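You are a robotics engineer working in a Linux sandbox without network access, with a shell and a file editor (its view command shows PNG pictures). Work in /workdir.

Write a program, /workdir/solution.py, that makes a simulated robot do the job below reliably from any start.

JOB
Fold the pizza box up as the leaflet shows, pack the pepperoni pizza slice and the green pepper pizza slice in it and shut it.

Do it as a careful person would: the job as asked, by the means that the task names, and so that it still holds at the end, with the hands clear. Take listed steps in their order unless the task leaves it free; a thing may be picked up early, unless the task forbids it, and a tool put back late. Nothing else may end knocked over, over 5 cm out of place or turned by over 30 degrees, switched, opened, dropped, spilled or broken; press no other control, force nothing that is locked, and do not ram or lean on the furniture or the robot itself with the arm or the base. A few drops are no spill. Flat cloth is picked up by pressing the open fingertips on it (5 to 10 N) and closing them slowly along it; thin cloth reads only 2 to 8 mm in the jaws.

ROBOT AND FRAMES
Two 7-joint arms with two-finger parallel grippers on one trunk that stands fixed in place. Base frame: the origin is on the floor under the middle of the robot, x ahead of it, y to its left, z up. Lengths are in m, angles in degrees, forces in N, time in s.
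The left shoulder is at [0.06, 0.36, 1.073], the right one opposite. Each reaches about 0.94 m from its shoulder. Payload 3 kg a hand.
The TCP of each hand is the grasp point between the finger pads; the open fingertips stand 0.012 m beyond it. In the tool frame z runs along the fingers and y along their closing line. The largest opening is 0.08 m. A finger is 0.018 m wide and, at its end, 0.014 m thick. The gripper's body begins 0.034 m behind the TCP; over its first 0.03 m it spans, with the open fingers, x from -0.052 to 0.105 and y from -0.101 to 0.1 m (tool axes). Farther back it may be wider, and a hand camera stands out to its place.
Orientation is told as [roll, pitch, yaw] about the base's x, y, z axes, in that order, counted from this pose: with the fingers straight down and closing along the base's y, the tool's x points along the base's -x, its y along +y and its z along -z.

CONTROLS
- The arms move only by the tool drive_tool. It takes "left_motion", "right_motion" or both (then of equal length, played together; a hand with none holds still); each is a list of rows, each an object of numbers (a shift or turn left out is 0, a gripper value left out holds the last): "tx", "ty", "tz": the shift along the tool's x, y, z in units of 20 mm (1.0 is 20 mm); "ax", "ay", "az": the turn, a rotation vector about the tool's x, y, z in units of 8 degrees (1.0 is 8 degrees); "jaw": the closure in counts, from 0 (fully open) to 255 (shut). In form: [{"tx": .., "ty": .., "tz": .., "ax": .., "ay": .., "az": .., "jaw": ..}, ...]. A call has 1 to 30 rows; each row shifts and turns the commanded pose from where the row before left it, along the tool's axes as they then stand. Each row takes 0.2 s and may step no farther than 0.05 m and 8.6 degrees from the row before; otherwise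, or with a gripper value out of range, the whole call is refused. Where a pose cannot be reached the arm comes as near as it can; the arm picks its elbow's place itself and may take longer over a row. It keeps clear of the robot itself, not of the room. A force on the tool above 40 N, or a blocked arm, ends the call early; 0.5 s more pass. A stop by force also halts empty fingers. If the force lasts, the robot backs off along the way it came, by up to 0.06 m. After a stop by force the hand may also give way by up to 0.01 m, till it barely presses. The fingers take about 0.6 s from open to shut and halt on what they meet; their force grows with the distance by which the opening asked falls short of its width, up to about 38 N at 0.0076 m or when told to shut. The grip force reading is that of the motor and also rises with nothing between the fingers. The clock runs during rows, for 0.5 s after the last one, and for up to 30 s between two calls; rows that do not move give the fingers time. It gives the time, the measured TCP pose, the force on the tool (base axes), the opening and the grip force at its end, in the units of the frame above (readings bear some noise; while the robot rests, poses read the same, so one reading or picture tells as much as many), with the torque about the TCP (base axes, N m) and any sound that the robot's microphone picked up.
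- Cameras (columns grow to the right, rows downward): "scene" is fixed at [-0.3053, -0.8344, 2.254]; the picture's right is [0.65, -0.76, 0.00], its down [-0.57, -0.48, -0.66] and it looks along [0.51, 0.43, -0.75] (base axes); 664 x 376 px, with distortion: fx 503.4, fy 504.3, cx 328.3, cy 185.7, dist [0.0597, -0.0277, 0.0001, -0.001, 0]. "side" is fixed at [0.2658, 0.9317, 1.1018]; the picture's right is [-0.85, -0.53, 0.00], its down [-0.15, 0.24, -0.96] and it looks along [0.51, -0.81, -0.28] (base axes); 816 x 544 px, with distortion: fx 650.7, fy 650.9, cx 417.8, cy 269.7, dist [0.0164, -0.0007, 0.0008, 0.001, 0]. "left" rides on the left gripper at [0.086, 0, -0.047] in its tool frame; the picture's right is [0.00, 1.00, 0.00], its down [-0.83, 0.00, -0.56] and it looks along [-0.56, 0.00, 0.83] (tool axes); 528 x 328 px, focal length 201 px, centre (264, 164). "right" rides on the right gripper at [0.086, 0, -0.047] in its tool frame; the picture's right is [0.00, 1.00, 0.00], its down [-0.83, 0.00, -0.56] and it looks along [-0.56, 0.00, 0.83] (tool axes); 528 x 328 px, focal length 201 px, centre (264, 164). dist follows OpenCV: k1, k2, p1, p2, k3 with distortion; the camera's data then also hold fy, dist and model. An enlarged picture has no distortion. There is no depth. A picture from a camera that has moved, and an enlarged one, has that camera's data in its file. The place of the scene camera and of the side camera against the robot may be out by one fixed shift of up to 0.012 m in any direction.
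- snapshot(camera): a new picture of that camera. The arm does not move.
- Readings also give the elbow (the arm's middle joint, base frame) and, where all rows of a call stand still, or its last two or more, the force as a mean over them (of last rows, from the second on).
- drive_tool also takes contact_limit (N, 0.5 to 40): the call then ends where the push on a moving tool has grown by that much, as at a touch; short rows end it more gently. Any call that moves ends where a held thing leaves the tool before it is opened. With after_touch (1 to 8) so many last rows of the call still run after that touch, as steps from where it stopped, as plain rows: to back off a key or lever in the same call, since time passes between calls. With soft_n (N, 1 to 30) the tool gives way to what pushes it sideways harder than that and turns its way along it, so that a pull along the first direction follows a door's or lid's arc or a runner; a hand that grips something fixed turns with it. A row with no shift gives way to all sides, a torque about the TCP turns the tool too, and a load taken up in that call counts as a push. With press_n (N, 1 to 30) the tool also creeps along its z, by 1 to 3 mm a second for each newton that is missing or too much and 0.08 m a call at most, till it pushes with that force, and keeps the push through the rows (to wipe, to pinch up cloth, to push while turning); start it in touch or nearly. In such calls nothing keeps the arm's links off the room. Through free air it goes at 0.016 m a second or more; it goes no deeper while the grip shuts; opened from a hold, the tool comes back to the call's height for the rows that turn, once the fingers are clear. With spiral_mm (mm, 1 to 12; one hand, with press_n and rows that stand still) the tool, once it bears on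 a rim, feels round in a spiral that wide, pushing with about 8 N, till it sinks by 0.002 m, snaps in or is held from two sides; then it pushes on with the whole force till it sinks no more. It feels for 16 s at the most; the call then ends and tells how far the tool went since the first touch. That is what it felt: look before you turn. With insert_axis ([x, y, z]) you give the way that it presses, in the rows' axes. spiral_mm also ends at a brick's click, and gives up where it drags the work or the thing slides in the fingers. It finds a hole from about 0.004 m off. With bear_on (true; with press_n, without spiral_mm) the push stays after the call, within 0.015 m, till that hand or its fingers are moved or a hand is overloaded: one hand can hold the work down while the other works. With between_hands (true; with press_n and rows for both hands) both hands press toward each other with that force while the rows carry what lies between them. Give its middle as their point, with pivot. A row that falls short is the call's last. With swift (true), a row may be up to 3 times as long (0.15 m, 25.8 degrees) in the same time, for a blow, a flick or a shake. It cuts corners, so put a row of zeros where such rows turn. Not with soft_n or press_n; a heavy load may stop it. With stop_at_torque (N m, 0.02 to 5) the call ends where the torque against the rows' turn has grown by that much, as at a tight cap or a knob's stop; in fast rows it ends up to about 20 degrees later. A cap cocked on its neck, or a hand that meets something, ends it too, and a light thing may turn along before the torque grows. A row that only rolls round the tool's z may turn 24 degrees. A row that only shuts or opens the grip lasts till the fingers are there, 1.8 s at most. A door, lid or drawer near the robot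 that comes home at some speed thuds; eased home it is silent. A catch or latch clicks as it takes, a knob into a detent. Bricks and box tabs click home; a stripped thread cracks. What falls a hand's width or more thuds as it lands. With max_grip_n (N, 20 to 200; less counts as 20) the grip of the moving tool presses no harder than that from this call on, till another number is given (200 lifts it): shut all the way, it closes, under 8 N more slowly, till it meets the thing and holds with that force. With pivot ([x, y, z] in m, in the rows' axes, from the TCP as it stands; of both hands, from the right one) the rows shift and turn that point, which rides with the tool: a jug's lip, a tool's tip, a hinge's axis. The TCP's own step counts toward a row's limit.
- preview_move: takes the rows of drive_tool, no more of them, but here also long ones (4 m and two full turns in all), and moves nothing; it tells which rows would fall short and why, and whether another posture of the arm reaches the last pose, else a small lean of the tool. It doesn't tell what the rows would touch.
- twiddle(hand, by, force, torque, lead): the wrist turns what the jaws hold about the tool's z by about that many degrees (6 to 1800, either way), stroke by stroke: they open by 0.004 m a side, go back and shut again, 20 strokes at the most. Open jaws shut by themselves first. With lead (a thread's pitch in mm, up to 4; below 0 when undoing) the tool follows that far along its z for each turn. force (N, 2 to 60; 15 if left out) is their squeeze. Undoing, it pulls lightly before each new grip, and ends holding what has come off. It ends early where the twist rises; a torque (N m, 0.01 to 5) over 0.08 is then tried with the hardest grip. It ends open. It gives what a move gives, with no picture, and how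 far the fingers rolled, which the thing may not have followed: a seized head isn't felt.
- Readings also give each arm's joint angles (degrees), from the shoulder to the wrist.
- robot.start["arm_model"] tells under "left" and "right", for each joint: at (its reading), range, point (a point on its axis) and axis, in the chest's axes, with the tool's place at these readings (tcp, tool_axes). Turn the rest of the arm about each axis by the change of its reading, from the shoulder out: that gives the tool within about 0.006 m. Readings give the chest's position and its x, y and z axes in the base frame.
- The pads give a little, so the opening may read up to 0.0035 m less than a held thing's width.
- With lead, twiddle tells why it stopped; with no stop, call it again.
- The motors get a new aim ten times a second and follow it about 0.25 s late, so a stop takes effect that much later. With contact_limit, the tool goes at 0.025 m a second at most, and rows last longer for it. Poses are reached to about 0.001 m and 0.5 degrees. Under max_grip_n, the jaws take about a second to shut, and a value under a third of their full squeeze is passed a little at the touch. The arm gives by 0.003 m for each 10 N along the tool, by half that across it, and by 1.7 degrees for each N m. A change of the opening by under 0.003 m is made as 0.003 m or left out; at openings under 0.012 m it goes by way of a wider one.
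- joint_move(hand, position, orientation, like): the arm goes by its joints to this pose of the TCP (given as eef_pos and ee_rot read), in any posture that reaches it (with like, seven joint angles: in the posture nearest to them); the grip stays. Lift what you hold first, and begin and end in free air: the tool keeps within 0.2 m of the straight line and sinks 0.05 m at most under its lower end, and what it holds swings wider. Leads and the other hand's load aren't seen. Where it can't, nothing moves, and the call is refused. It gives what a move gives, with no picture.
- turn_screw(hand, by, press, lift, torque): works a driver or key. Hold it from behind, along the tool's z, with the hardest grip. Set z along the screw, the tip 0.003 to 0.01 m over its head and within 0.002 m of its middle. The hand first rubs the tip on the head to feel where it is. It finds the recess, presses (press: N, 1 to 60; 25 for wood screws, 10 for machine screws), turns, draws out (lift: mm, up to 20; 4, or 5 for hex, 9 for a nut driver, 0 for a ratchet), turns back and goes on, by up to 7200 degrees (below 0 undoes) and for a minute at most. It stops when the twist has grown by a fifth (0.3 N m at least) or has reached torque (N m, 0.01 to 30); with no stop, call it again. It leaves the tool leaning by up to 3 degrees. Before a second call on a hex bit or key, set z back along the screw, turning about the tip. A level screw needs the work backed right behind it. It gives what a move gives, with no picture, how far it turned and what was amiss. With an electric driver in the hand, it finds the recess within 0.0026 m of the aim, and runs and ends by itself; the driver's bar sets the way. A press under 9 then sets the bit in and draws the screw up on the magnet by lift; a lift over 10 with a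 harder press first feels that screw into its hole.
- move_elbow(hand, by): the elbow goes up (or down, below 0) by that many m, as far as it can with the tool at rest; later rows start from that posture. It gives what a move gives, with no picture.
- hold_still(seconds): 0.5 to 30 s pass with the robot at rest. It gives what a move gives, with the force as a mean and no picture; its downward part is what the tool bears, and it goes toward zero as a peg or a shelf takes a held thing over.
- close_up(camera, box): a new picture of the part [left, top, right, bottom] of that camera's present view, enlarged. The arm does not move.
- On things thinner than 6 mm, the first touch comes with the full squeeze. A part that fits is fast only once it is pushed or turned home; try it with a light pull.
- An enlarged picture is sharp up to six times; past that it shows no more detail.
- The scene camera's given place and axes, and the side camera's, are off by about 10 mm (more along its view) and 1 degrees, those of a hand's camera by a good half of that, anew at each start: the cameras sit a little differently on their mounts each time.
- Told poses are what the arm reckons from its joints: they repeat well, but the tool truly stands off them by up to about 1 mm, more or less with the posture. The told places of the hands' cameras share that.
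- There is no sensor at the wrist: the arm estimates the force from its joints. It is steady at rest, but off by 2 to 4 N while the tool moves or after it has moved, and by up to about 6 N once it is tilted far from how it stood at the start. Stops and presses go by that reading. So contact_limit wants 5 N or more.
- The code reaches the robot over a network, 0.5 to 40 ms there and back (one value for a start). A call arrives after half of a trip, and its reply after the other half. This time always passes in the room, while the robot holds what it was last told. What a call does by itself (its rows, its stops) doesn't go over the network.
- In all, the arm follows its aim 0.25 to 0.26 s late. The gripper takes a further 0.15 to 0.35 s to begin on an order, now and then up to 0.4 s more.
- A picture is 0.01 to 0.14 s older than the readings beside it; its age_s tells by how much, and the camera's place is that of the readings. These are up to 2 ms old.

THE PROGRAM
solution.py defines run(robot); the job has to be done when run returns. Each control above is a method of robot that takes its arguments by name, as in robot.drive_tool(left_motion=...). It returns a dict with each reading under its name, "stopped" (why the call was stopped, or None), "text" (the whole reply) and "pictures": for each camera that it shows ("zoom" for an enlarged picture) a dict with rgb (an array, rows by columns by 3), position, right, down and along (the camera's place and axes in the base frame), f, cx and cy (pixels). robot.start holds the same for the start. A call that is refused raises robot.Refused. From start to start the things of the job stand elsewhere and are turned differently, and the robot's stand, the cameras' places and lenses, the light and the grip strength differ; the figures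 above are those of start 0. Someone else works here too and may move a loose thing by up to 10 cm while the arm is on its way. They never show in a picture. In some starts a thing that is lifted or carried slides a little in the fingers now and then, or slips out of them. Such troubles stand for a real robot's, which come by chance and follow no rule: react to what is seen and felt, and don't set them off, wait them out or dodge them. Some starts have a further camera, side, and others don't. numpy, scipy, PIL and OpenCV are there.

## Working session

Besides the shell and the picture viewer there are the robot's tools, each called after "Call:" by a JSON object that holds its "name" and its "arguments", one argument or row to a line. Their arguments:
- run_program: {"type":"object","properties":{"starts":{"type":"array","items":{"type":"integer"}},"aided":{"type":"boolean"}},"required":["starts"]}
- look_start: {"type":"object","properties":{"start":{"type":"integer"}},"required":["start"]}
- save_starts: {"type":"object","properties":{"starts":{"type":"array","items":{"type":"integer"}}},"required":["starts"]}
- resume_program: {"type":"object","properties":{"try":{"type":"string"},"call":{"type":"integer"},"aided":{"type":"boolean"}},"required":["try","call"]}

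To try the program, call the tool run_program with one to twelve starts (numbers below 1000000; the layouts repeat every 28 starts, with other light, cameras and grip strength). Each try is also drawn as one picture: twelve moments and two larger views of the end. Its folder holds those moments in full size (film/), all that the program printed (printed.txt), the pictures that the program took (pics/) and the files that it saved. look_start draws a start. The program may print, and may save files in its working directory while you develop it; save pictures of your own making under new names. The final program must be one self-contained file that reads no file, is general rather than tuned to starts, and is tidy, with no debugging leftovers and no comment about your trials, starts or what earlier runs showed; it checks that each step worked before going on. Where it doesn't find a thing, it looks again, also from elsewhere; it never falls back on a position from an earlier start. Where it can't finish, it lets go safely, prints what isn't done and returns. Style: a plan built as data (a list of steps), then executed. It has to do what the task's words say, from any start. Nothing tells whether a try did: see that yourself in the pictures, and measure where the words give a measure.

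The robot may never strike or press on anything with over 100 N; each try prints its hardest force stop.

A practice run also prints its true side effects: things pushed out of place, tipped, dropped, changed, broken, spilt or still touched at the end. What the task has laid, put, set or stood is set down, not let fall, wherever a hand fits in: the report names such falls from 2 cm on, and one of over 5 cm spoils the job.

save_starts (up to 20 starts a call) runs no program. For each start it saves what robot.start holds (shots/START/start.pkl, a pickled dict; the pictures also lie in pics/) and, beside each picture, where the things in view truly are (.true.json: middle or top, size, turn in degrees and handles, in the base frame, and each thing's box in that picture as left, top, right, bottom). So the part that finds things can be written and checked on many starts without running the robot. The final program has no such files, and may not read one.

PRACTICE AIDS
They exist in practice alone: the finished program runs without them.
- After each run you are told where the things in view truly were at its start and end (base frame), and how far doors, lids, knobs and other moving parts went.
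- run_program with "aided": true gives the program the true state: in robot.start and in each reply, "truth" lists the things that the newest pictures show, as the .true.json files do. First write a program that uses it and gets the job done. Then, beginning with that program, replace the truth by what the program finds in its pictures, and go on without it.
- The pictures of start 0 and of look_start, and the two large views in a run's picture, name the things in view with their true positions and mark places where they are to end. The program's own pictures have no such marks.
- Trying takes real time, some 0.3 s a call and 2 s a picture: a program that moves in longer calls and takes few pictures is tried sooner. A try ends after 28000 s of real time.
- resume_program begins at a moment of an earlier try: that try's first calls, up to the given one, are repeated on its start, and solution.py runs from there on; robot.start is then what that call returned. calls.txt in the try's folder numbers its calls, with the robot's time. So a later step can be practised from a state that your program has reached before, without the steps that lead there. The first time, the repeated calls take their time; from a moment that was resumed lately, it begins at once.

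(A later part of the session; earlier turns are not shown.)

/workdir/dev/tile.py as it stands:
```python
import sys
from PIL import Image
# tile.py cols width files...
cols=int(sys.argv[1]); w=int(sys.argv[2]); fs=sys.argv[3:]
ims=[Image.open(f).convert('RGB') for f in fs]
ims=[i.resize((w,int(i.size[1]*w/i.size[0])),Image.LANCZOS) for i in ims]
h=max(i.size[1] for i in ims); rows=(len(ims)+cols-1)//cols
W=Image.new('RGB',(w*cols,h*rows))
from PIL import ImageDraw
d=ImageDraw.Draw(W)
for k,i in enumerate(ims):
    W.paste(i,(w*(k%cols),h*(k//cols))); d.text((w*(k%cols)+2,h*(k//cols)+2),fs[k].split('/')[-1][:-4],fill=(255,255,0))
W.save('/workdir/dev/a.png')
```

View /workdir/dev/ends138.png

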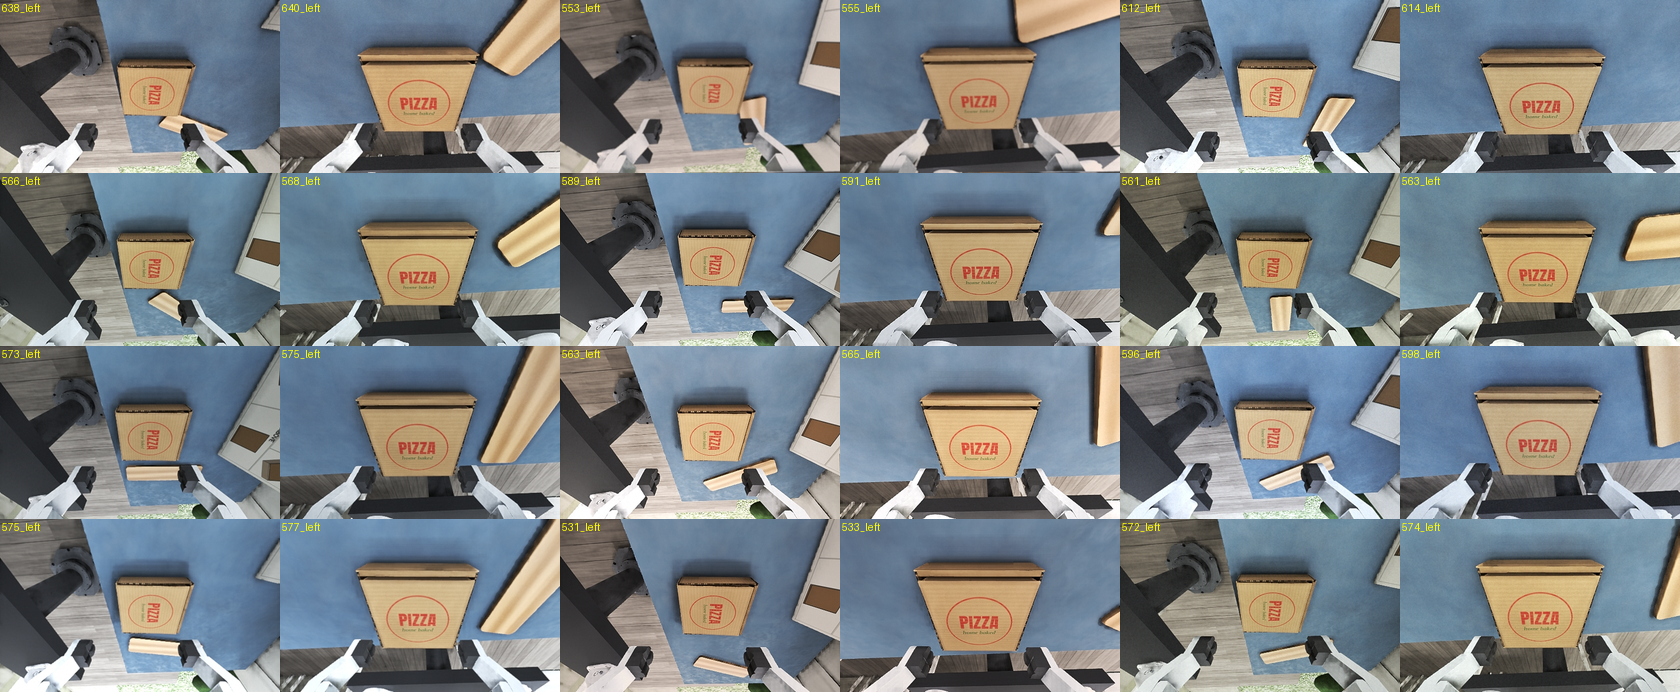

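View /workdir/dev/slips.png

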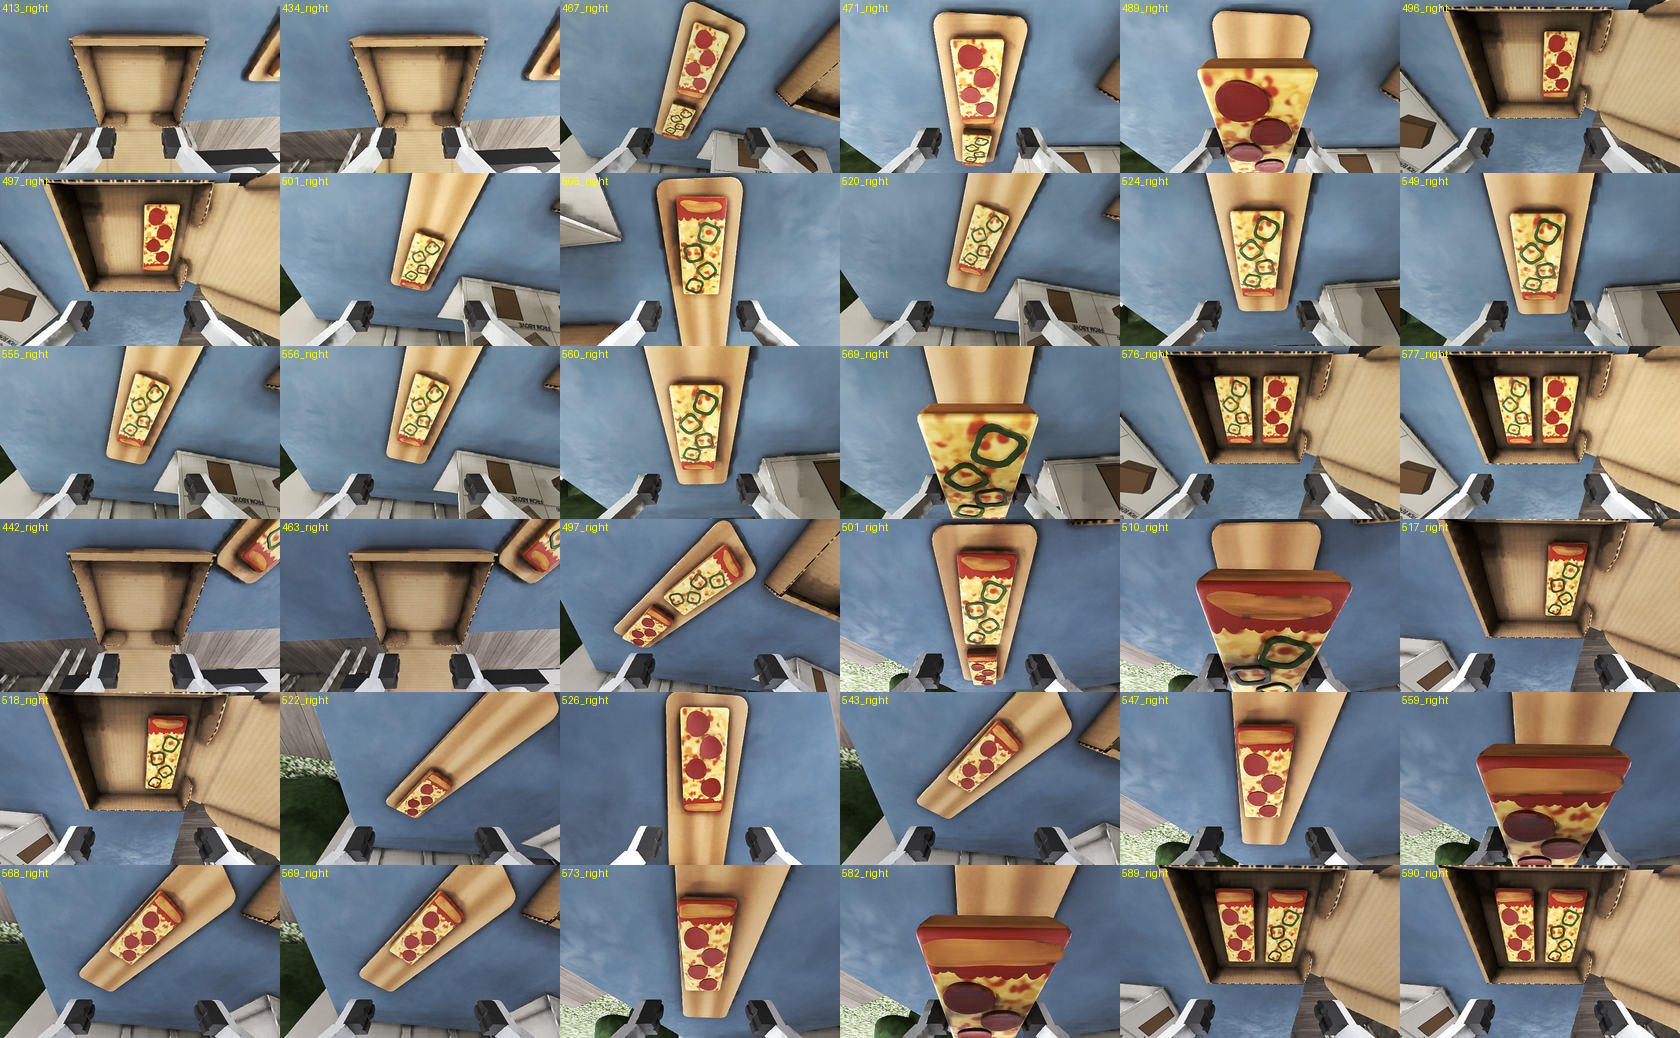

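Call:
{"name": "run_program", "arguments": {
  "starts": [1067,1068,1069,1070,412001,412008,577013,577020,733105,733111,901234,901243],
  "aided": false
}}

```text
start 1067: the program ran to its end; ended at 1149 s after 541 calls; force stops 0; side effects: none; picture: runs/139_start1067/film.png
truly, at the start (base frame, m): pizza box middle [0.7, 0.198, 0.741], turned -8.0 degrees; pepperoni pizza slice middle [0.737, -0.217, 0.761], turned -95.0 degrees; pizza box inside top [0.7, 0.2, 0.743], turned -8.0 degrees; green pepper pizza slice middle [0.896, -0.24, 0.761], turned -100.0 degrees; pizza box left side middle [0.585, 0.214, 0.741], turned to 0.0 degrees (shut 90.0, open 0.0); pizza box left front ear middle [0.569, 0.092, 0.741], turned to -0.0 degrees (shut 90.0, open 0.0); pizza box front wall middle [0.684, 0.079, 0.741], turned to -0.0 degrees (shut 90.0, open 0.0); pizza box wall top middle [0.68, 0.051, 0.741], turned to -0.0 degrees (shut 90.0, open 0.0); pizza box left back ear middle [0.602, 0.333, 0.741], turned to 0.0 degrees (shut 90.0, open 0.0); pizza box back wall middle [0.716, 0.318, 0.741], turned to -0.0 degrees (shut 90.0, open 0.0); pizza box inner wall middle [0.676, 0.025, 0.741], turned to 0.0 degrees (shut 90.0, open 0.0); pizza box right side middle [0.815, 0.183, 0.741], turned to 0.0 degrees (shut 90.0, open 0.0); pizza box right front ear middle [0.798, 0.061, 0.741], turned to -0.0 degrees (shut 90.0, open 0.0); pizza box right back ear middle [0.83, 0.302, 0.741], turned to 0.0 degrees (shut 90.0, open 0.0); serving board middle [0.816, -0.228, 0.746], turned -98.0 degrees; pizza box left lid wing middle [0.627, 0.45, 0.741], turned to 0.0 degrees (shut 90.0, open 0.0)
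truly, at the end (base frame, m): pizza box middle [0.652, 0.041, 0.741], turned 87.0 degrees; pepperoni pizza slice middle [0.606, 0.042, 0.752], turned -3.0 degrees; pizza box inside top [0.651, 0.041, 0.743], turned 87.0 degrees; green pepper pizza slice middle [0.684, 0.037, 0.752], turned -3.0 degrees
truly, parts that move: pizza box left side turns from 90 (shut) to 0 (open) degrees: 0 at the start, 0 to 143 on the way, 89.6 at the end; pizza box left front ear turns from 90 (shut) to 0 (open) degrees: -0 at the start, -14.6 to 146.4 on the way, 89.6 at the end; pizza box front wall turns from 90 (shut) to 0 (open) degrees: -0 at the start, -0.1 to 90.7 on the way, 89.5 at the end; pizza box wall top turns from 90 (shut) to 0 (open) degrees: -0 at the start, -0 to 96.5 on the way, 80.6 at the end; pizza box left back ear turns from 90 (shut) to 0 (open) degrees: 0 at the start, -14.9 to 142.2 on the way, 89.5 at the end; pizza box back wall turns from 90 (shut) to 0 (open) degrees: -0 at the start, -0.4 to 90.5 on the way, 88.7 at the end; pizza box inner wall turns from 90 (shut) to 0 (open) degrees: 0 at the start, 0 to 110.6 on the way, 98.4 at the end; pizza box right side turns from 90 (shut) to 0 (open) degrees: 0 at the start, 0 to 142.7 on the way, 89.6 at the end
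The box is folded, packed and shut.

start 1068: the program ran to its end; ended at 1167 s after 562 calls; force stops 0; side effects: none; picture: runs/139_start1068/film.png
truly, at the start (base frame, m): pizza box middle [0.681, 0.253, 0.741], turned 29.0 degrees; pepperoni pizza slice middle [0.693, -0.055, 0.761], turned -88.0 degrees; pizza box inside top [0.68, 0.255, 0.743], turned 29.0 degrees; green pepper pizza slice middle [0.853, -0.057, 0.761], turned -93.0 degrees; pizza box back wall middle [0.622, 0.358, 0.741], turned to -0.0 degrees (shut 90.0, open 0.0); pizza box lid middle [0.565, 0.459, 0.741], turned to 0.0 degrees (shut 90.0, open 0.0); pizza box left back ear middle [0.522, 0.301, 0.741], turned to 0.0 degrees (shut 90.0, open 0.0); pizza box left lid wing middle [0.472, 0.41, 0.741], turned to 0.0 degrees (shut 90.0, open 0.0); pizza box right lid wing middle [0.656, 0.514, 0.741], turned to 0.0 degrees (shut 90.0, open 0.0); pizza box right back ear middle [0.723, 0.414, 0.741], turned to 0.0 degrees (shut 90.0, open 0.0); pizza box lid flap middle [0.511, 0.556, 0.741], turned to 0.0 degrees (shut 90.0, open 0.0); pizza box left side middle [0.58, 0.196, 0.741], turned to 0.0 degrees (shut 90.0, open 0.0); pizza box right side middle [0.782, 0.31, 0.741], turned to 0.0 degrees (shut 90.0, open 0.0); serving board middle [0.773, -0.056, 0.746], turned -91.0 degrees; pizza box front wall middle [0.74, 0.148, 0.741], turned to -0.0 degrees (shut 90.0, open 0.0); pizza box left front ear middle [0.64, 0.09, 0.741], turned to -0.0 degrees (shut 90.0, open 0.0)
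truly, at the end (base frame, m): pizza box middle [0.574, 0.138, 0.741], turned 83.0 degrees; pepperoni pizza slice middle [0.529, 0.14, 0.752], turned -6.0 degrees; pizza box inside top [0.572, 0.138, 0.743], turned 83.0 degrees; green pepper pizza slice middle [0.605, 0.131, 0.752], turned -7.0 degrees; pizza box right back ear middle [0.489, 0.213, 0.766], turned to 89.4 degrees (shut 90.0, open 0.0)
truly, parts that move: pizza box back wall turns from 90 (shut) to 0 (open) degrees: -0 at the start, -0.3 to 90.5 on the way, 87.3 at the end; pizza box lid turns from 90 (shut) to 0 (open) degrees: 0 at the start, -1.8 to 90.2 on the way, 90.2 at the end; pizza box left back ear turns from 90 (shut) to 0 (open) degrees: 0 at the start, -6.6 to 142.5 on the way, 89.4 at the end; pizza box left lid wing turns from 90 (shut) to 0 (open) degrees: 0 at the start, 0 to 98.9 on the way, 87.6 at the end; pizza box right lid wing turns from 90 (shut) to 0 (open) degrees: 0 at the start, 0 to 99.4 on the way, 87.6 at the end; pizza box right back ear turns from 90 (shut) to 0 (open) degrees: 0 at the start, -8.4 to 144 on the way, 89.4 at the end; pizza box lid flap turns from 90 (shut) to 0 (open) degrees: 0 at the start, -0.2 to 112 on the way, 88.9 at the end; pizza box left side turns from 90 (shut) to 0 (open) degrees: 0 at the start, 0 to 137.7 on the way, 89.2 at the end
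The box is folded, packed and shut.

start 1069: the program ran to its end; ended at 1130 s after 547 calls; force stops 0; side effects: none; picture: runs/139_start1069/film.png
truly, at the start (base frame, m): pizza box middle [0.66, 0.252, 0.741], turned -19.0 degrees; pepperoni pizza slice middle [0.703, -0.234, 0.761], turned -13.0 degrees; pizza box inside top [0.661, 0.254, 0.743], turned -19.0 degrees; green pepper pizza slice middle [0.747, -0.08, 0.761], turned -18.0 degrees; pizza box left side middle [0.551, 0.291, 0.741], turned to 0.0 degrees (shut 90.0, open 0.0); serving board middle [0.725, -0.157, 0.746], turned -16.0 degrees; pizza box left front ear middle [0.511, 0.175, 0.741], turned to -0.0 degrees (shut 90.0, open 0.0); pizza box left back ear middle [0.591, 0.404, 0.741], turned to 0.0 degrees (shut 90.0, open 0.0); pizza box front wall middle [0.62, 0.138, 0.741], turned to -0.0 degrees (shut 90.0, open 0.0); pizza box back wall middle [0.7, 0.366, 0.741], turned to -0.0 degrees (shut 90.0, open 0.0); pizza box wall top middle [0.611, 0.113, 0.741], turned to -0.0 degrees (shut 90.0, open 0.0); pizza box inner wall middle [0.602, 0.087, 0.741], turned to 0.0 degrees (shut 90.0, open 0.0); pizza box right side middle [0.769, 0.214, 0.741], turned to 0.0 degrees (shut 90.0, open 0.0); pizza box left lid wing middle [0.64, 0.513, 0.741], turned to 0.0 degrees (shut 90.0, open 0.0); pizza box right front ear middle [0.729, 0.099, 0.741], turned to -0.0 degrees (shut 90.0, open 0.0); pizza box right back ear middle [0.809, 0.327, 0.741], turned to 0.0 degrees (shut 90.0, open 0.0)
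truly, at the end (base frame, m): pizza box middle [0.62, 0.107, 0.741], turned 86.0 degrees; pepperoni pizza slice middle [0.573, 0.105, 0.752], turned -4.0 degrees; pizza box inside top [0.618, 0.107, 0.743], turned 86.0 degrees; green pepper pizza slice middle [0.653, 0.103, 0.752], turned -5.0 degrees
truly, parts that move: pizza box left side turns from 90 (shut) to 0 (open) degrees: 0 at the start, 0 to 140.1 on the way, 89.4 at the end; pizza box left front ear turns from 90 (shut) to 0 (open) degrees: -0 at the start, -11.6 to 145.9 on the way, 89.6 at the end; pizza box left back ear turns from 90 (shut) to 0 (open) degrees: 0 at the start, -11.6 to 145.5 on the way, 89.4 at the end; pizza box front wall turns from 90 (shut) to 0 (open) degrees: -0 at the start, -0.1 to 90.7 on the way, 89.5 at the end; pizza box back wall turns from 90 (shut) to 0 (open) degrees: -0 at the start, -0.3 to 90.6 on the way, 87.2 at the end; pizza box wall top turns from 90 (shut) to 0 (open) degrees: -0 at the start, -0 to 96.4 on the way, 80.6 at the end; pizza box inner wall turns from 90 (shut) to 0 (open) degrees: 0 at the start, 0 to 111.3 on the way, 98.4 at the end; pizza box right side turns from 90 (shut) to 0 (open) degrees: 0 at the start, 0 to 140.8 on the way, 89.5 at the end
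The box is folded, packed and shut.

start 1070: the program ran to its end; ended at 1137 s after 550 calls; force stops 0; side effects: none; picture: runs/139_start1070/film.png
truly, at the start (base frame, m): pizza box middle [0.691, 0.119, 0.741], turned 36.0 degrees; pepperoni pizza slice middle [0.704, -0.26, 0.761], turned -46.0 degrees; pizza box inside top [0.69, 0.121, 0.743], turned 36.0 degrees; green pepper pizza slice middle [0.825, -0.156, 0.761], turned -51.0 degrees; pizza box back wall middle [0.619, 0.217, 0.741], turned to -0.0 degrees (shut 90.0, open 0.0); pizza box right back ear middle [0.713, 0.285, 0.741], turned to 0.0 degrees (shut 90.0, open 0.0); pizza box lid middle [0.551, 0.31, 0.741], turned to -0.0 degrees (shut 90.0, open 0.0); pizza box right lid wing middle [0.635, 0.375, 0.741], turned to 0.0 degrees (shut 90.0, open 0.0); pizza box left back ear middle [0.526, 0.148, 0.741], turned to 0.0 degrees (shut 90.0, open 0.0); pizza box left lid wing middle [0.464, 0.25, 0.741], turned to 0.0 degrees (shut 90.0, open 0.0); pizza box right side middle [0.784, 0.188, 0.741], turned to 0.0 degrees (shut 90.0, open 0.0); pizza box lid flap middle [0.486, 0.4, 0.741], turned to 0.0 degrees (shut 90.0, open 0.0); pizza box left side middle [0.597, 0.051, 0.741], turned to 0.0 degrees (shut 90.0, open 0.0); serving board middle [0.764, -0.208, 0.746], turned -49.0 degrees; pizza box left front ear middle [0.669, -0.048, 0.741], turned to -0.0 degrees (shut 90.0, open 0.0); pizza box front wall middle [0.762, 0.022, 0.741], turned to -0.0 degrees (shut 90.0, open 0.0)
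truly, at the end (base frame, m): pizza box middle [0.631, 0.092, 0.741], turned 85.0 degrees; pepperoni pizza slice middle [0.587, 0.094, 0.752], turned -4.0 degrees; pizza box inside top [0.63, 0.092, 0.743], turned 85.0 degrees; green pepper pizza slice middle [0.662, 0.086, 0.752], turned -5.0 degrees
truly, parts that move: pizza box back wall turns from 90 (shut) to 0 (open) degrees: -0 at the start, -0.4 to 90.5 on the way, 87.9 at the end; pizza box right back ear turns from 90 (shut) to 0 (open) degrees: 0 at the start, -9.8 to 143.1 on the way, 89.4 at the end; pizza box lid turns from 90 (shut) to 0 (open) degrees: -0 at the start, -1.9 to 89.6 on the way, 89.6 at the end; pizza box right lid wing turns from 90 (shut) to 0 (open) degrees: 0 at the start, 0 to 99.1 on the way, 87.6 at the end; pizza box left back ear turns from 90 (shut) to 0 (open) degrees: 0 at the start, -12.5 to 142.3 on the way, 89.4 at the end; pizza box left lid wing turns from 90 (shut) to 0 (open) degrees: 0 at the start, 0 to 98.8 on the way, 87.6 at the end; pizza box right side turns from 90 (shut) to 0 (open) degrees: 0 at the start, 0 to 139.2 on the way, 89.5 at the end; pizza box lid flap turns from 90 (shut) to 0 (open) degrees: 0 at the start, 0 to 112.6 on the way, 89.6 at the end
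The pepperoni slice did not stay in the jaws.
The box is folded, packed and shut.

start 412001: the program ran to its end; ended at 1142 s after 545 calls; force stops 0; side effects: none; picture: runs/139_start412001/film.png
truly, at the start (base frame, m): pizza box middle [0.651, 0.179, 0.741], turned -22.0 degrees; pepperoni pizza slice middle [0.733, -0.26, 0.761], turned 46.0 degrees; pizza box inside top [0.652, 0.181, 0.743], turned -22.0 degrees; green pepper pizza slice middle [0.624, -0.143, 0.761], turned 41.0 degrees; serving board middle [0.678, -0.201, 0.746], turned 43.0 degrees; pizza box left side middle [0.544, 0.223, 0.741], turned to 0.0 degrees (shut 90.0, open 0.0); pizza box left front ear middle [0.498, 0.11, 0.741], turned to -0.0 degrees (shut 90.0, open 0.0); pizza box inner wall middle [0.585, 0.017, 0.741], turned to 0.0 degrees (shut 90.0, open 0.0); pizza box left back ear middle [0.589, 0.334, 0.741], turned to 0.0 degrees (shut 90.0, open 0.0); pizza box wall top middle [0.595, 0.042, 0.741], turned to -0.0 degrees (shut 90.0, open 0.0); pizza box front wall middle [0.606, 0.068, 0.741], turned to -0.0 degrees (shut 90.0, open 0.0); pizza box right front ear middle [0.712, 0.023, 0.741], turned to -0.0 degrees (shut 90.0, open 0.0); pizza box back wall middle [0.697, 0.291, 0.741], turned to -0.0 degrees (shut 90.0, open 0.0); pizza box left lid wing middle [0.643, 0.441, 0.741], turned to 0.0 degrees (shut 90.0, open 0.0); pizza box right side middle [0.758, 0.136, 0.741], turned to 0.0 degrees (shut 90.0, open 0.0); pizza box lid middle [0.74, 0.398, 0.741], turned to 0.0 degrees (shut 90.0, open 0.0)
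truly, at the end (base frame, m): pizza box middle [0.565, 0.121, 0.741], turned 83.0 degrees; pepperoni pizza slice middle [0.599, 0.112, 0.752], turned 173.0 degrees; pizza box inside top [0.564, 0.121, 0.743], turned 83.0 degrees; green pepper pizza slice middle [0.522, 0.127, 0.752], turned 173.0 degrees
truly, parts that move: pizza box left side turns from 90 (shut) to 0 (open) degrees: 0 at the start, 0 to 139.2 on the way, 89.3 at the end; pizza box left front ear turns from 90 (shut) to 0 (open) degrees: -0 at the start, -9.7 to 145.9 on the way, 89.6 at the end; pizza box inner wall turns from 90 (shut) to 0 (open) degrees: 0 at the start, 0 to 119.9 on the way, 98.9 at the end; pizza box left back ear turns from 90 (shut) to 0 (open) degrees: 0 at the start, -9.7 to 144.3 on the way, 89.4 at the end; pizza box wall top turns from 90 (shut) to 0 (open) degrees: -0 at the start, -0 to 89.8 on the way, 80.1 at the end; pizza box front wall turns from 90 (shut) to 0 (open) degrees: -0 at the start, -0.1 to 90.7 on the way, 89.5 at the end; pizza box right front ear turns from 90 (shut) to 0 (open) degrees: -0 at the start, -8.5 to 145 on the way, 89.6 at the end; pizza box back wall turns from 90 (shut) to 0 (open) degrees: -0 at the start, -0.2 to 90.5 on the way, 87.2 at the end
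The box is folded, packed and shut.

start 412008: the program ran to its end; ended at 1195 s after 574 calls; force stops 0; side effects: none; picture: runs/139_start412008/film.png
truly, at the start (base frame, m): pizza box middle [0.571, 0.301, 0.741], turned -8.0 degrees; pepperoni pizza slice middle [0.789, -0.085, 0.761], turned 75.0 degrees; pizza box inside top [0.571, 0.303, 0.743], turned -8.0 degrees; green pepper pizza slice middle [0.637, -0.034, 0.761], turned 70.0 degrees; pizza box left side middle [0.456, 0.317, 0.741], turned to 0.0 degrees (shut 90.0, open 0.0); pizza box front wall middle [0.554, 0.182, 0.741], turned to -0.0 degrees (shut 90.0, open 0.0); pizza box left front ear middle [0.439, 0.196, 0.741], turned to -0.0 degrees (shut 90.0, open 0.0); serving board middle [0.713, -0.06, 0.746], turned 72.0 degrees; pizza box wall top middle [0.55, 0.155, 0.741], turned to -0.0 degrees (shut 90.0, open 0.0); pizza box inner wall middle [0.546, 0.128, 0.741], turned to 0.0 degrees (shut 90.0, open 0.0); pizza box back wall middle [0.587, 0.421, 0.741], turned to -0.0 degrees (shut 90.0, open 0.0); pizza box left back ear middle [0.473, 0.436, 0.741], turned to 0.0 degrees (shut 90.0, open 0.0); pizza box right side middle [0.685, 0.285, 0.741], turned to 0.0 degrees (shut 90.0, open 0.0); pizza box right front ear middle [0.668, 0.164, 0.741], turned to -0.0 degrees (shut 90.0, open 0.0); pizza box right back ear middle [0.701, 0.404, 0.741], turned to 0.0 degrees (shut 90.0, open 0.0); pizza box lid middle [0.603, 0.535, 0.741], turned to 0.0 degrees (shut 90.0, open 0.0)
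truly, at the end (base frame, m): pizza box middle [0.551, 0.197, 0.741], turned 89.0 degrees; pepperoni pizza slice middle [0.583, 0.194, 0.752], turned 179.0 degrees; pizza box inside top [0.549, 0.197, 0.743], turned 89.0 degrees; green pepper pizza slice middle [0.505, 0.195, 0.752], turned 179.0 degrees; pizza box right back ear middle [0.458, 0.263, 0.766], turned to 89.5 degrees (shut 90.0, open 0.0); pizza box right lid wing middle [0.55, 0.285, 0.774], turned to 87.5 degrees (shut 90.0, open 0.0); pizza box right side middle [0.552, 0.289, 0.766], turned to 89.0 degrees (shut 90.0, open 0.0)
truly, parts that move: pizza box left side turns from 90 (shut) to 0 (open) degrees: 0 at the start, 0 to 138 on the way, 89 at the end; pizza box front wall turns from 90 (shut) to 0 (open) degrees: -0 at the start, -0.1 to 90.7 on the way, 89.5 at the end; pizza box left front ear turns from 90 (shut) to 0 (open) degrees: -0 at the start, -7.2 to 144.9 on the way, 89.6 at the end; pizza box wall top turns from 90 (shut) to 0 (open) degrees: -0 at the start, -0 to 97.1 on the way, 80.5 at the end; pizza box inner wall turns from 90 (shut) to 0 (open) degrees: 0 at the start, 0 to 109.6 on the way, 98.5 at the end; pizza box back wall turns from 90 (shut) to 0 (open) degrees: -0 at the start, -0.3 to 90.6 on the way, 88.5 at the end; pizza box left back ear turns from 90 (shut) to 0 (open) degrees: 0 at the start, -7.2 to 145.4 on the way, 89.5 at the end; pizza box right side turns from 90 (shut) to 0 (open) degrees: 0 at the start, 0 to 136.8 on the way, 89 at the end
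Could not fold in the back ears: the box is not where it was.
The box is folded, packed and shut.

start 577013: the program ran to its end; ended at 1109 s after 521 calls; force stops 0; side effects: none; picture: runs/139_start577013/film.png
truly, at the start (base frame, m): pizza box middle [0.635, 0.232, 0.741], turned 22.0 degrees; pepperoni pizza slice middle [0.685, -0.181, 0.761], turned -30.0 degrees; pizza box inside top [0.634, 0.233, 0.743], turned 22.0 degrees; green pepper pizza slice middle [0.773, -0.047, 0.761], turned -35.0 degrees; pizza box left back ear middle [0.483, 0.301, 0.741], turned to 0.0 degrees (shut 90.0, open 0.0); pizza box left side middle [0.527, 0.189, 0.741], turned to 0.0 degrees (shut 90.0, open 0.0); pizza box back wall middle [0.59, 0.344, 0.741], turned to -0.0 degrees (shut 90.0, open 0.0); pizza box left lid wing middle [0.448, 0.415, 0.741], turned to 0.0 degrees (shut 90.0, open 0.0); pizza box lid middle [0.547, 0.451, 0.741], turned to 0.0 degrees (shut 90.0, open 0.0); serving board middle [0.729, -0.114, 0.746], turned -33.0 degrees; pizza box left front ear middle [0.573, 0.075, 0.741], turned to -0.0 degrees (shut 90.0, open 0.0); pizza box right back ear middle [0.698, 0.386, 0.741], turned to 0.0 degrees (shut 90.0, open 0.0); pizza box front wall middle [0.68, 0.12, 0.741], turned to -0.0 degrees (shut 90.0, open 0.0); pizza box right side middle [0.742, 0.275, 0.741], turned to 0.0 degrees (shut 90.0, open 0.0); pizza box right lid wing middle [0.644, 0.493, 0.741], turned to 0.0 degrees (shut 90.0, open 0.0); pizza box wall top middle [0.69, 0.094, 0.741], turned to -0.0 degrees (shut 90.0, open 0.0)
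truly, at the end (base frame, m): pizza box middle [0.621, 0.099, 0.741], turned 86.0 degrees; pepperoni pizza slice middle [0.575, 0.099, 0.752], turned -4.0 degrees; pizza box inside top [0.619, 0.099, 0.743], turned 86.0 degrees; green pepper pizza slice middle [0.652, 0.097, 0.752], turned -4.0 degrees
truly, parts that move: pizza box left back ear turns from 90 (shut) to 0 (open) degrees: 0 at the start, -11.4 to 141.7 on the way, 89.5 at the end; pizza box left side turns from 90 (shut) to 0 (open) degrees: 0 at the start, 0 to 140 on the way, 89.5 at the end; pizza box back wall turns from 90 (shut) to 0 (open) degrees: -0 at the start, -0.4 to 90.5 on the way, 88.9 at the end; pizza box left lid wing turns from 90 (shut) to 0 (open) degrees: 0 at the start, 0 to 98.9 on the way, 87.7 at the end; pizza box lid turns from 90 (shut) to 0 (open) degrees: 0 at the start, -2.4 to 88.7 on the way, 88.7 at the end; pizza box left front ear turns from 90 (shut) to 0 (open) degrees: -0 at the start, -11.5 to 146.2 on the way, 89.6 at the end; pizza box right back ear turns from 90 (shut) to 0 (open) degrees: 0 at the start, -7.7 to 142.9 on the way, 89.5 at the end; pizza box front wall turns from 90 (shut) to 0 (open) degrees: -0 at the start, -0.1 to 90.7 on the way, 89.5 at the end
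The box is folded, packed and shut.

start 577020: the program ran to its end; ended at 1108 s after 531 calls; force stops 0; side effects: none; picture: runs/139_start577020/film.png
truly, at the start (base frame, m): pizza box middle [0.616, 0.134, 0.741], turned -3.0 degrees; pepperoni pizza slice middle [0.591, -0.345, 0.761], turned 0.0 degrees; pizza box inside top [0.616, 0.136, 0.743], turned -3.0 degrees; green pepper pizza slice middle [0.598, -0.185, 0.761], turned -5.0 degrees; pizza box left back ear middle [0.507, 0.26, 0.741], turned to 0.0 degrees (shut 90.0, open 0.0); pizza box left side middle [0.501, 0.14, 0.741], turned to 0.0 degrees (shut 90.0, open 0.0); serving board middle [0.595, -0.265, 0.746], turned -3.0 degrees; pizza box back wall middle [0.622, 0.254, 0.741], turned to -0.0 degrees (shut 90.0, open 0.0); pizza box left lid wing middle [0.522, 0.378, 0.741], turned to 0.0 degrees (shut 90.0, open 0.0); pizza box left front ear middle [0.495, 0.017, 0.741], turned to -0.0 degrees (shut 90.0, open 0.0); pizza box lid middle [0.628, 0.37, 0.741], turned to 0.0 degrees (shut 90.0, open 0.0); pizza box front wall middle [0.61, 0.013, 0.741], turned to -0.0 degrees (shut 90.0, open 0.0); pizza box right back ear middle [0.737, 0.248, 0.741], turned to 0.0 degrees (shut 90.0, open 0.0); pizza box wall top middle [0.609, -0.014, 0.741], turned to -0.0 degrees (shut 90.0, open 0.0); pizza box right side middle [0.732, 0.128, 0.741], turned to 0.0 degrees (shut 90.0, open 0.0); pizza box inner wall middle [0.607, -0.041, 0.741], turned to 0.0 degrees (shut 90.0, open 0.0)
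truly, at the end (base frame, m): pizza box middle [0.603, 0.098, 0.741], turned 79.0 degrees; pepperoni pizza slice middle [0.559, 0.105, 0.752], turned -11.0 degrees; pizza box inside top [0.601, 0.098, 0.743], turned 79.0 degrees; green pepper pizza slice middle [0.635, 0.091, 0.752], turned -11.0 degrees
truly, parts that move: pizza box left back ear turns from 90 (shut) to 0 (open) degrees: 0 at the start, -10.4 to 143.5 on the way, 89.5 at the end; pizza box left side turns from 90 (shut) to 0 (open) degrees: 0 at the start, 0 to 139.5 on the way, 89.5 at the end; pizza box back wall turns from 90 (shut) to 0 (open) degrees: -0 at the start, -0.3 to 90.5 on the way, 88.2 at the end; pizza box left lid wing turns from 90 (shut) to 0 (open) degrees: 0 at the start, 0 to 99 on the way, 87.7 at the end; pizza box left front ear turns from 90 (shut) to 0 (open) degrees: -0 at the start, -10.5 to 147 on the way, 89.6 at the end; pizza box lid turns from 90 (shut) to 0 (open) degrees: 0 at the start, -1.5 to 89.9 on the way, 89.9 at the end; pizza box front wall turns from 90 (shut) to 0 (open) degrees: -0 at the start, -0.1 to 90.7 on the way, 89.5 at the end; pizza box right back ear turns from 90 (shut) to 0 (open) degrees: 0 at the start, -11 to 143.1 on the way, 89.4 at the end
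The box is folded, packed and shut.

start 733105: the program ran to its end; ended at 1201 s after 566 calls; force stops 1, the hardest at 40 N; side effects: none; picture: runs/139_start733105/film.png
truly, at the start (base frame, m): pizza box middle [0.651, 0.179, 0.741], turned -22.0 degrees; pepperoni pizza slice middle [0.733, -0.26, 0.761], turned 46.0 degrees; pizza box inside top [0.652, 0.181, 0.743], turned -22.0 degrees; green pepper pizza slice middle [0.624, -0.143, 0.761], turned 41.0 degrees; pizza box left side middle [0.544, 0.223, 0.741], turned to 0.0 degrees (shut 90.0, open 0.0); pizza box left back ear middle [0.589, 0.334, 0.741], turned to 0.0 degrees (shut 90.0, open 0.0); pizza box left front ear middle [0.498, 0.11, 0.741], turned to -0.0 degrees (shut 90.0, open 0.0); pizza box back wall middle [0.697, 0.291, 0.741], turned to -0.0 degrees (shut 90.0, open 0.0); serving board middle [0.678, -0.201, 0.746], turned 43.0 degrees; pizza box left lid wing middle [0.643, 0.441, 0.741], turned to 0.0 degrees (shut 90.0, open 0.0); pizza box front wall middle [0.606, 0.068, 0.741], turned to -0.0 degrees (shut 90.0, open 0.0); pizza box wall top middle [0.595, 0.042, 0.741], turned to -0.0 degrees (shut 90.0, open 0.0); pizza box lid middle [0.74, 0.398, 0.741], turned to 0.0 degrees (shut 90.0, open 0.0); pizza box inner wall middle [0.585, 0.017, 0.741], turned to 0.0 degrees (shut 90.0, open 0.0); pizza box right side middle [0.758, 0.136, 0.741], turned to 0.0 degrees (shut 90.0, open 0.0); pizza box right back ear middle [0.803, 0.247, 0.741], turned to 0.0 degrees (shut 90.0, open 0.0)
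truly, at the end (base frame, m): pizza box middle [0.591, 0.118, 0.741], turned 77.0 degrees; pepperoni pizza slice middle [0.621, 0.109, 0.752], turned 167.0 degrees; pizza box inside top [0.589, 0.119, 0.743], turned 77.0 degrees; green pepper pizza slice middle [0.547, 0.126, 0.752], turned 167.0 degrees
truly, parts that move: pizza box left side turns from 90 (shut) to 0 (open) degrees: 0 at the start, 0 to 139.4 on the way, 88.9 at the end; pizza box left back ear turns from 90 (shut) to 0 (open) degrees: 0 at the start, -9.3 to 145 on the way, 89.4 at the end; pizza box left front ear turns from 90 (shut) to 0 (open) degrees: -0 at the start, -9.3 to 148.9 on the way, 89.6 at the end; pizza box back wall turns from 90 (shut) to 0 (open) degrees: -0 at the start, -0.2 to 90.6 on the way, 87.2 at the end; pizza box left lid wing turns from 90 (shut) to 0 (open) degrees: 0 at the start, -0.1 to 98.8 on the way, 87.5 at the end; pizza box front wall turns from 90 (shut) to 0 (open) degrees: -0 at the start, -0.1 to 90.8 on the way, 89.6 at the end; pizza box wall top turns from 90 (shut) to 0 (open) degrees: -0 at the start, -0 to 83.2 on the way, 77.3 at the end; pizza box lid turns from 90 (shut) to 0 (open) degrees: 0 at the start, -1.5 to 90.3 on the way, 90.3 at the end
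Could not fold up one side: stopped in row 3 (left hand): the force on the tool passed its limit at 40 N (the readings are from after the stop); the commanded pose is now the measured one.
Could not swing the lid over with its wings inside: a pose was out of reach.
The box is folded, packed and shut.

start 733111: the program ran to its end; ended at 1076 s after 502 calls; force stops 0; side effects: none; picture: runs/139_start733111/film.png
truly, at the start (base frame, m): pizza box middle [0.615, 0.069, 0.741], turned -13.0 degrees; pepperoni pizza slice middle [0.801, -0.428, 0.761], turned 32.0 degrees; pizza box inside top [0.616, 0.071, 0.743], turned -13.0 degrees; green pepper pizza slice middle [0.723, -0.288, 0.761], turned 27.0 degrees; pizza box left side middle [0.503, 0.095, 0.741], turned to 0.0 degrees (shut 90.0, open 0.0); serving board middle [0.762, -0.358, 0.746], turned 29.0 degrees; pizza box left back ear middle [0.53, 0.212, 0.741], turned to 0.0 degrees (shut 90.0, open 0.0); pizza box back wall middle [0.642, 0.187, 0.741], turned to -0.0 degrees (shut 90.0, open 0.0); pizza box left front ear middle [0.476, -0.024, 0.741], turned to -0.0 degrees (shut 90.0, open 0.0); pizza box inner wall middle [0.576, -0.101, 0.741], turned to 0.0 degrees (shut 90.0, open 0.0); pizza box left lid wing middle [0.566, 0.326, 0.741], turned to 0.0 degrees (shut 90.0, open 0.0); pizza box front wall middle [0.589, -0.048, 0.741], turned to -0.0 degrees (shut 90.0, open 0.0); pizza box wall top middle [0.582, -0.075, 0.741], turned to -0.0 degrees (shut 90.0, open 0.0); pizza box lid middle [0.668, 0.3, 0.741], turned to 0.0 degrees (shut 90.0, open 0.0); pizza box right front ear middle [0.701, -0.076, 0.741], turned to -0.0 degrees (shut 90.0, open 0.0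); pizza box right side middle [0.728, 0.044, 0.741], turned to 0.0 degrees (shut 90.0, open 0.0)
truly, at the end (base frame, m): pizza box middle [0.634, 0.087, 0.741], turned 86.0 degrees; pepperoni pizza slice middle [0.666, 0.082, 0.752], turned -4.0 degrees; pizza box inside top [0.632, 0.087, 0.743], turned 86.0 degrees; green pepper pizza slice middle [0.589, 0.085, 0.752], turned -4.0 degrees
truly, parts that move: pizza box left side turns from 90 (shut) to 0 (open) degrees: 0 at the start, 0 to 139.9 on the way, 89.2 at the end; pizza box left back ear turns from 90 (shut) to 0 (open) degrees: 0 at the start, -11.2 to 143.3 on the way, 89.4 at the end; pizza box back wall turns from 90 (shut) to 0 (open) degrees: -0 at the start, -0.2 to 90.6 on the way, 88.1 at the end; pizza box left front ear turns from 90 (shut) to 0 (open) degrees: -0 at the start, -11.2 to 148.1 on the way, 89.6 at the end; pizza box inner wall turns from 90 (shut) to 0 (open) degrees: 0 at the start, 0 to 114.6 on the way, 99.3 at the end; pizza box left lid wing turns from 90 (shut) to 0 (open) degrees: 0 at the start, 0 to 98.9 on the way, 87.6 at the end; pizza box front wall turns from 90 (shut) to 0 (open) degrees: -0 at the start, -0 to 90.7 on the way, 89.5 at the end; pizza box wall top turns from 90 (shut) to 0 (open) degrees: -0 at the start, -0 to 94 on the way, 79.7 at the end
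The box is folded, packed and shut.

start 901234: the program ran to its end; ended at 1072 s after 505 calls; force stops 0; side effects: none; picture: runs/139_start901234/film.png
truly, at the start (base frame, m): pizza box middle [0.699, 0.179, 0.741], turned 38.0 degrees; pepperoni pizza slice middle [0.668, -0.2, 0.761], turned -60.0 degrees; pizza box inside top [0.698, 0.18, 0.743], turned 38.0 degrees; green pepper pizza slice middle [0.812, -0.128, 0.761], turned -65.0 degrees; pizza box left back ear middle [0.534, 0.203, 0.741], turned to 0.0 degrees (shut 90.0, open 0.0); serving board middle [0.74, -0.164, 0.746], turned -63.0 degrees; pizza box left lid wing middle [0.469, 0.303, 0.741], turned to 0.0 degrees (shut 90.0, open 0.0); pizza box left side middle [0.607, 0.108, 0.741], turned to 0.0 degrees (shut 90.0, open 0.0); pizza box back wall middle [0.625, 0.274, 0.741], turned to -0.0 degrees (shut 90.0, open 0.0); pizza box left front ear middle [0.682, 0.011, 0.741], turned to -0.0 degrees (shut 90.0, open 0.0); pizza box lid middle [0.554, 0.365, 0.741], turned to 0.0 degrees (shut 90.0, open 0.0); pizza box lid flap middle [0.486, 0.453, 0.741], turned to 0.0 degrees (shut 90.0, open 0.0); pizza box right back ear middle [0.717, 0.344, 0.741], turned to 0.0 degrees (shut 90.0, open 0.0); pizza box inner wall middle [0.806, 0.04, 0.741], turned to 0.0 degrees (shut 90.0, open 0.0); pizza box right lid wing middle [0.636, 0.433, 0.741], turned to 0.0 degrees (shut 90.0, open 0.0); pizza box wall top middle [0.789, 0.061, 0.741], turned to -0.0 degrees (shut 90.0, open 0.0)
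truly, at the end (base frame, m): pizza box middle [0.63, 0.086, 0.741], turned 87.0 degrees; pepperoni pizza slice middle [0.583, 0.086, 0.752], turned -3.0 degrees; pizza box inside top [0.628, 0.086, 0.743], turned 87.0 degrees; green pepper pizza slice middle [0.663, 0.084, 0.752], turned -3.0 degrees
truly, parts that move: pizza box left back ear turns from 90 (shut) to 0 (open) degrees: 0 at the start, -16.6 to 144.8 on the way, 89.5 at the end; pizza box left lid wing turns from 90 (shut) to 0 (open) degrees: 0 at the start, -0.1 to 98.8 on the way, 87.7 at the end; pizza box left side turns from 90 (shut) to 0 (open) degrees: 0 at the start, 0 to 142 on the way, 89.5 at the end; pizza box back wall turns from 90 (shut) to 0 (open) degrees: -0 at the start, -0.3 to 90.5 on the way, 88.2 at the end; pizza box left front ear turns from 90 (shut) to 0 (open) degrees: -0 at the start, -16.6 to 145.4 on the way, 89.6 at the end; pizza box lid turns from 90 (shut) to 0 (open) degrees: 0 at the start, -2.3 to 89.2 on the way, 89.2 at the end; pizza box lid flap turns from 90 (shut) to 0 (open) degrees: 0 at the start, -0.2 to 112.6 on the way, 90 at the end; pizza box right back ear turns from 90 (shut) to 0 (open) degrees: 0 at the start, -18.6 to 141.7 on the way, 89.5 at the end
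The box is folded, packed and shut.

start 901243: the program ran to its end; ended at 1124 s after 541 calls; force stops 0; side effects: none; picture: runs/139_start901243/film.png
truly, at the start (base frame, m): pizza box middle [0.629, 0.203, 0.741], turned 28.0 degrees; pepperoni pizza slice middle [0.847, -0.062, 0.761], turned 142.0 degrees; pizza box inside top [0.628, 0.204, 0.743], turned 28.0 degrees; green pepper pizza slice middle [0.743, -0.183, 0.761], turned 137.0 degrees; pizza box back wall middle [0.572, 0.309, 0.741], turned to -0.0 degrees (shut 90.0, open 0.0); pizza box right back ear middle [0.674, 0.363, 0.741], turned to 0.0 degrees (shut 90.0, open 0.0); pizza box lid middle [0.517, 0.411, 0.741], turned to 0.0 degrees (shut 90.0, open 0.0); pizza box right lid wing middle [0.609, 0.464, 0.741], turned to 0.0 degrees (shut 90.0, open 0.0); pizza box right side middle [0.731, 0.258, 0.741], turned to 0.0 degrees (shut 90.0, open 0.0); pizza box left back ear middle [0.471, 0.254, 0.741], turned to 0.0 degrees (shut 90.0, open 0.0); pizza box left lid wing middle [0.423, 0.364, 0.741], turned to 0.0 degrees (shut 90.0, open 0.0); pizza box left side middle [0.527, 0.148, 0.741], turned to 0.0 degrees (shut 90.0, open 0.0); pizza box lid flap middle [0.465, 0.509, 0.741], turned to 0.0 degrees (shut 90.0, open 0.0); pizza box front wall middle [0.686, 0.096, 0.741], turned to -0.0 degrees (shut 90.0, open 0.0); pizza box right front ear middle [0.789, 0.15, 0.741], turned to -0.0 degrees (shut 90.0, open 0.0); pizza box wall top middle [0.699, 0.072, 0.741], turned to -0.0 degrees (shut 90.0, open 0.0)
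truly, at the end (base frame, m): pizza box middle [0.631, 0.087, 0.741], turned 85.0 degrees; pepperoni pizza slice middle [0.661, 0.082, 0.752], turned 176.0 degrees; pizza box inside top [0.629, 0.087, 0.743], turned 85.0 degrees; green pepper pizza slice middle [0.585, 0.089, 0.752], turned 175.0 degrees
truly, parts that move: pizza box back wall turns from 90 (shut) to 0 (open) degrees: -0 at the start, -0.2 to 90.5 on the way, 88.6 at the end; pizza box right back ear turns from 90 (shut) to 0 (open) degrees: 0 at the start, -6.8 to 142.1 on the way, 89.5 at the end; pizza box lid turns from 90 (shut) to 0 (open) degrees: 0 at the start, -2.1 to 89.2 on the way, 89.2 at the end; pizza box right lid wing turns from 90 (shut) to 0 (open) degrees: 0 at the start, 0 to 99 on the way, 87.6 at the end; pizza box right side turns from 90 (shut) to 0 (open) degrees: 0 at the start, 0 to 137.8 on the way, 89.3 at the end; pizza box left back ear turns from 90 (shut) to 0 (open) degrees: 0 at the start, -6.8 to 143 on the way, 89.5 at the end; pizza box left lid wing turns from 90 (shut) to 0 (open) degrees: 0 at the start, -0.1 to 98.8 on the way, 87.6 at the end; pizza box left side turns from 90 (shut) to 0 (open) degrees: 0 at the start, 0 to 137.8 on the way, 89.3 at the end
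The box is folded, packed and shut.
```

```bash
cd /workdir; md5sum solution.py dev/final_v4.txt runs/139_start*/solution.py | awk '{print $1}' | sort | uniq -c; fs=""; for s in 1067 1068 1069 1070 412001 412008 577013 577020 733105 733111 901234 901243; do fs="$fs $(ls runs/139_start$s/pics/*_left.png | sort -V | tail -2 | tr '\n' ' ')"; done; python3 dev/tile.py 6 280 $fs; cp dev/a.png dev/ends139.png; grep -H -v "^The box is folded" runs/13[789]_start*/printed.txt | cut -c1-170; ls runs/139_start1070/pics/*_right.png | sort -V | tail -18 | xargs -n1 basename | tr '\n' ' '; python3 dev/tile.py 6 280 $(ls runs/139_start1070/pics/*_right.png | sort -V | tail -18); cp dev/a.png dev/slip1070.png
```

```text
     14 b447e5ea4e3b7b93809912775ad73e85
runs/137_start1046/printed.txt:The green pepper slice did not stay in the jaws.
runs/137_start1053/printed.txt:Could not fold up one side: stopped in row 3 (left hand): the force on the tool passed its limit at 40 N (the readings are from after the s
runs/138_start1055/printed.txt:The pepperoni slice did not stay in the jaws.
runs/139_start1070/printed.txt:The pepperoni slice did not stay in the jaws.
runs/139_start412008/printed.txt:Could not fold in the back ears: the box is not where it was.
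runs/139_start733105/printed.txt:Could not fold up one side: stopped in row 3 (left hand): the force on the tool passed its limit at 40 N (the readings are from after the
runs/139_start733105/printed.txt:Could not swing the lid over with its wings inside: a pose was out of reach.
388_right.png 400_right.png 404_right.png 425_right.png 459_right.png 463_right.png 486_right.png 492_right.png 493_right.png 497_right.png 506_right.png 514_right.png 515_right.png 519_right.png 523_right.png 537_right.png 544_right.png 545_right.png 
```

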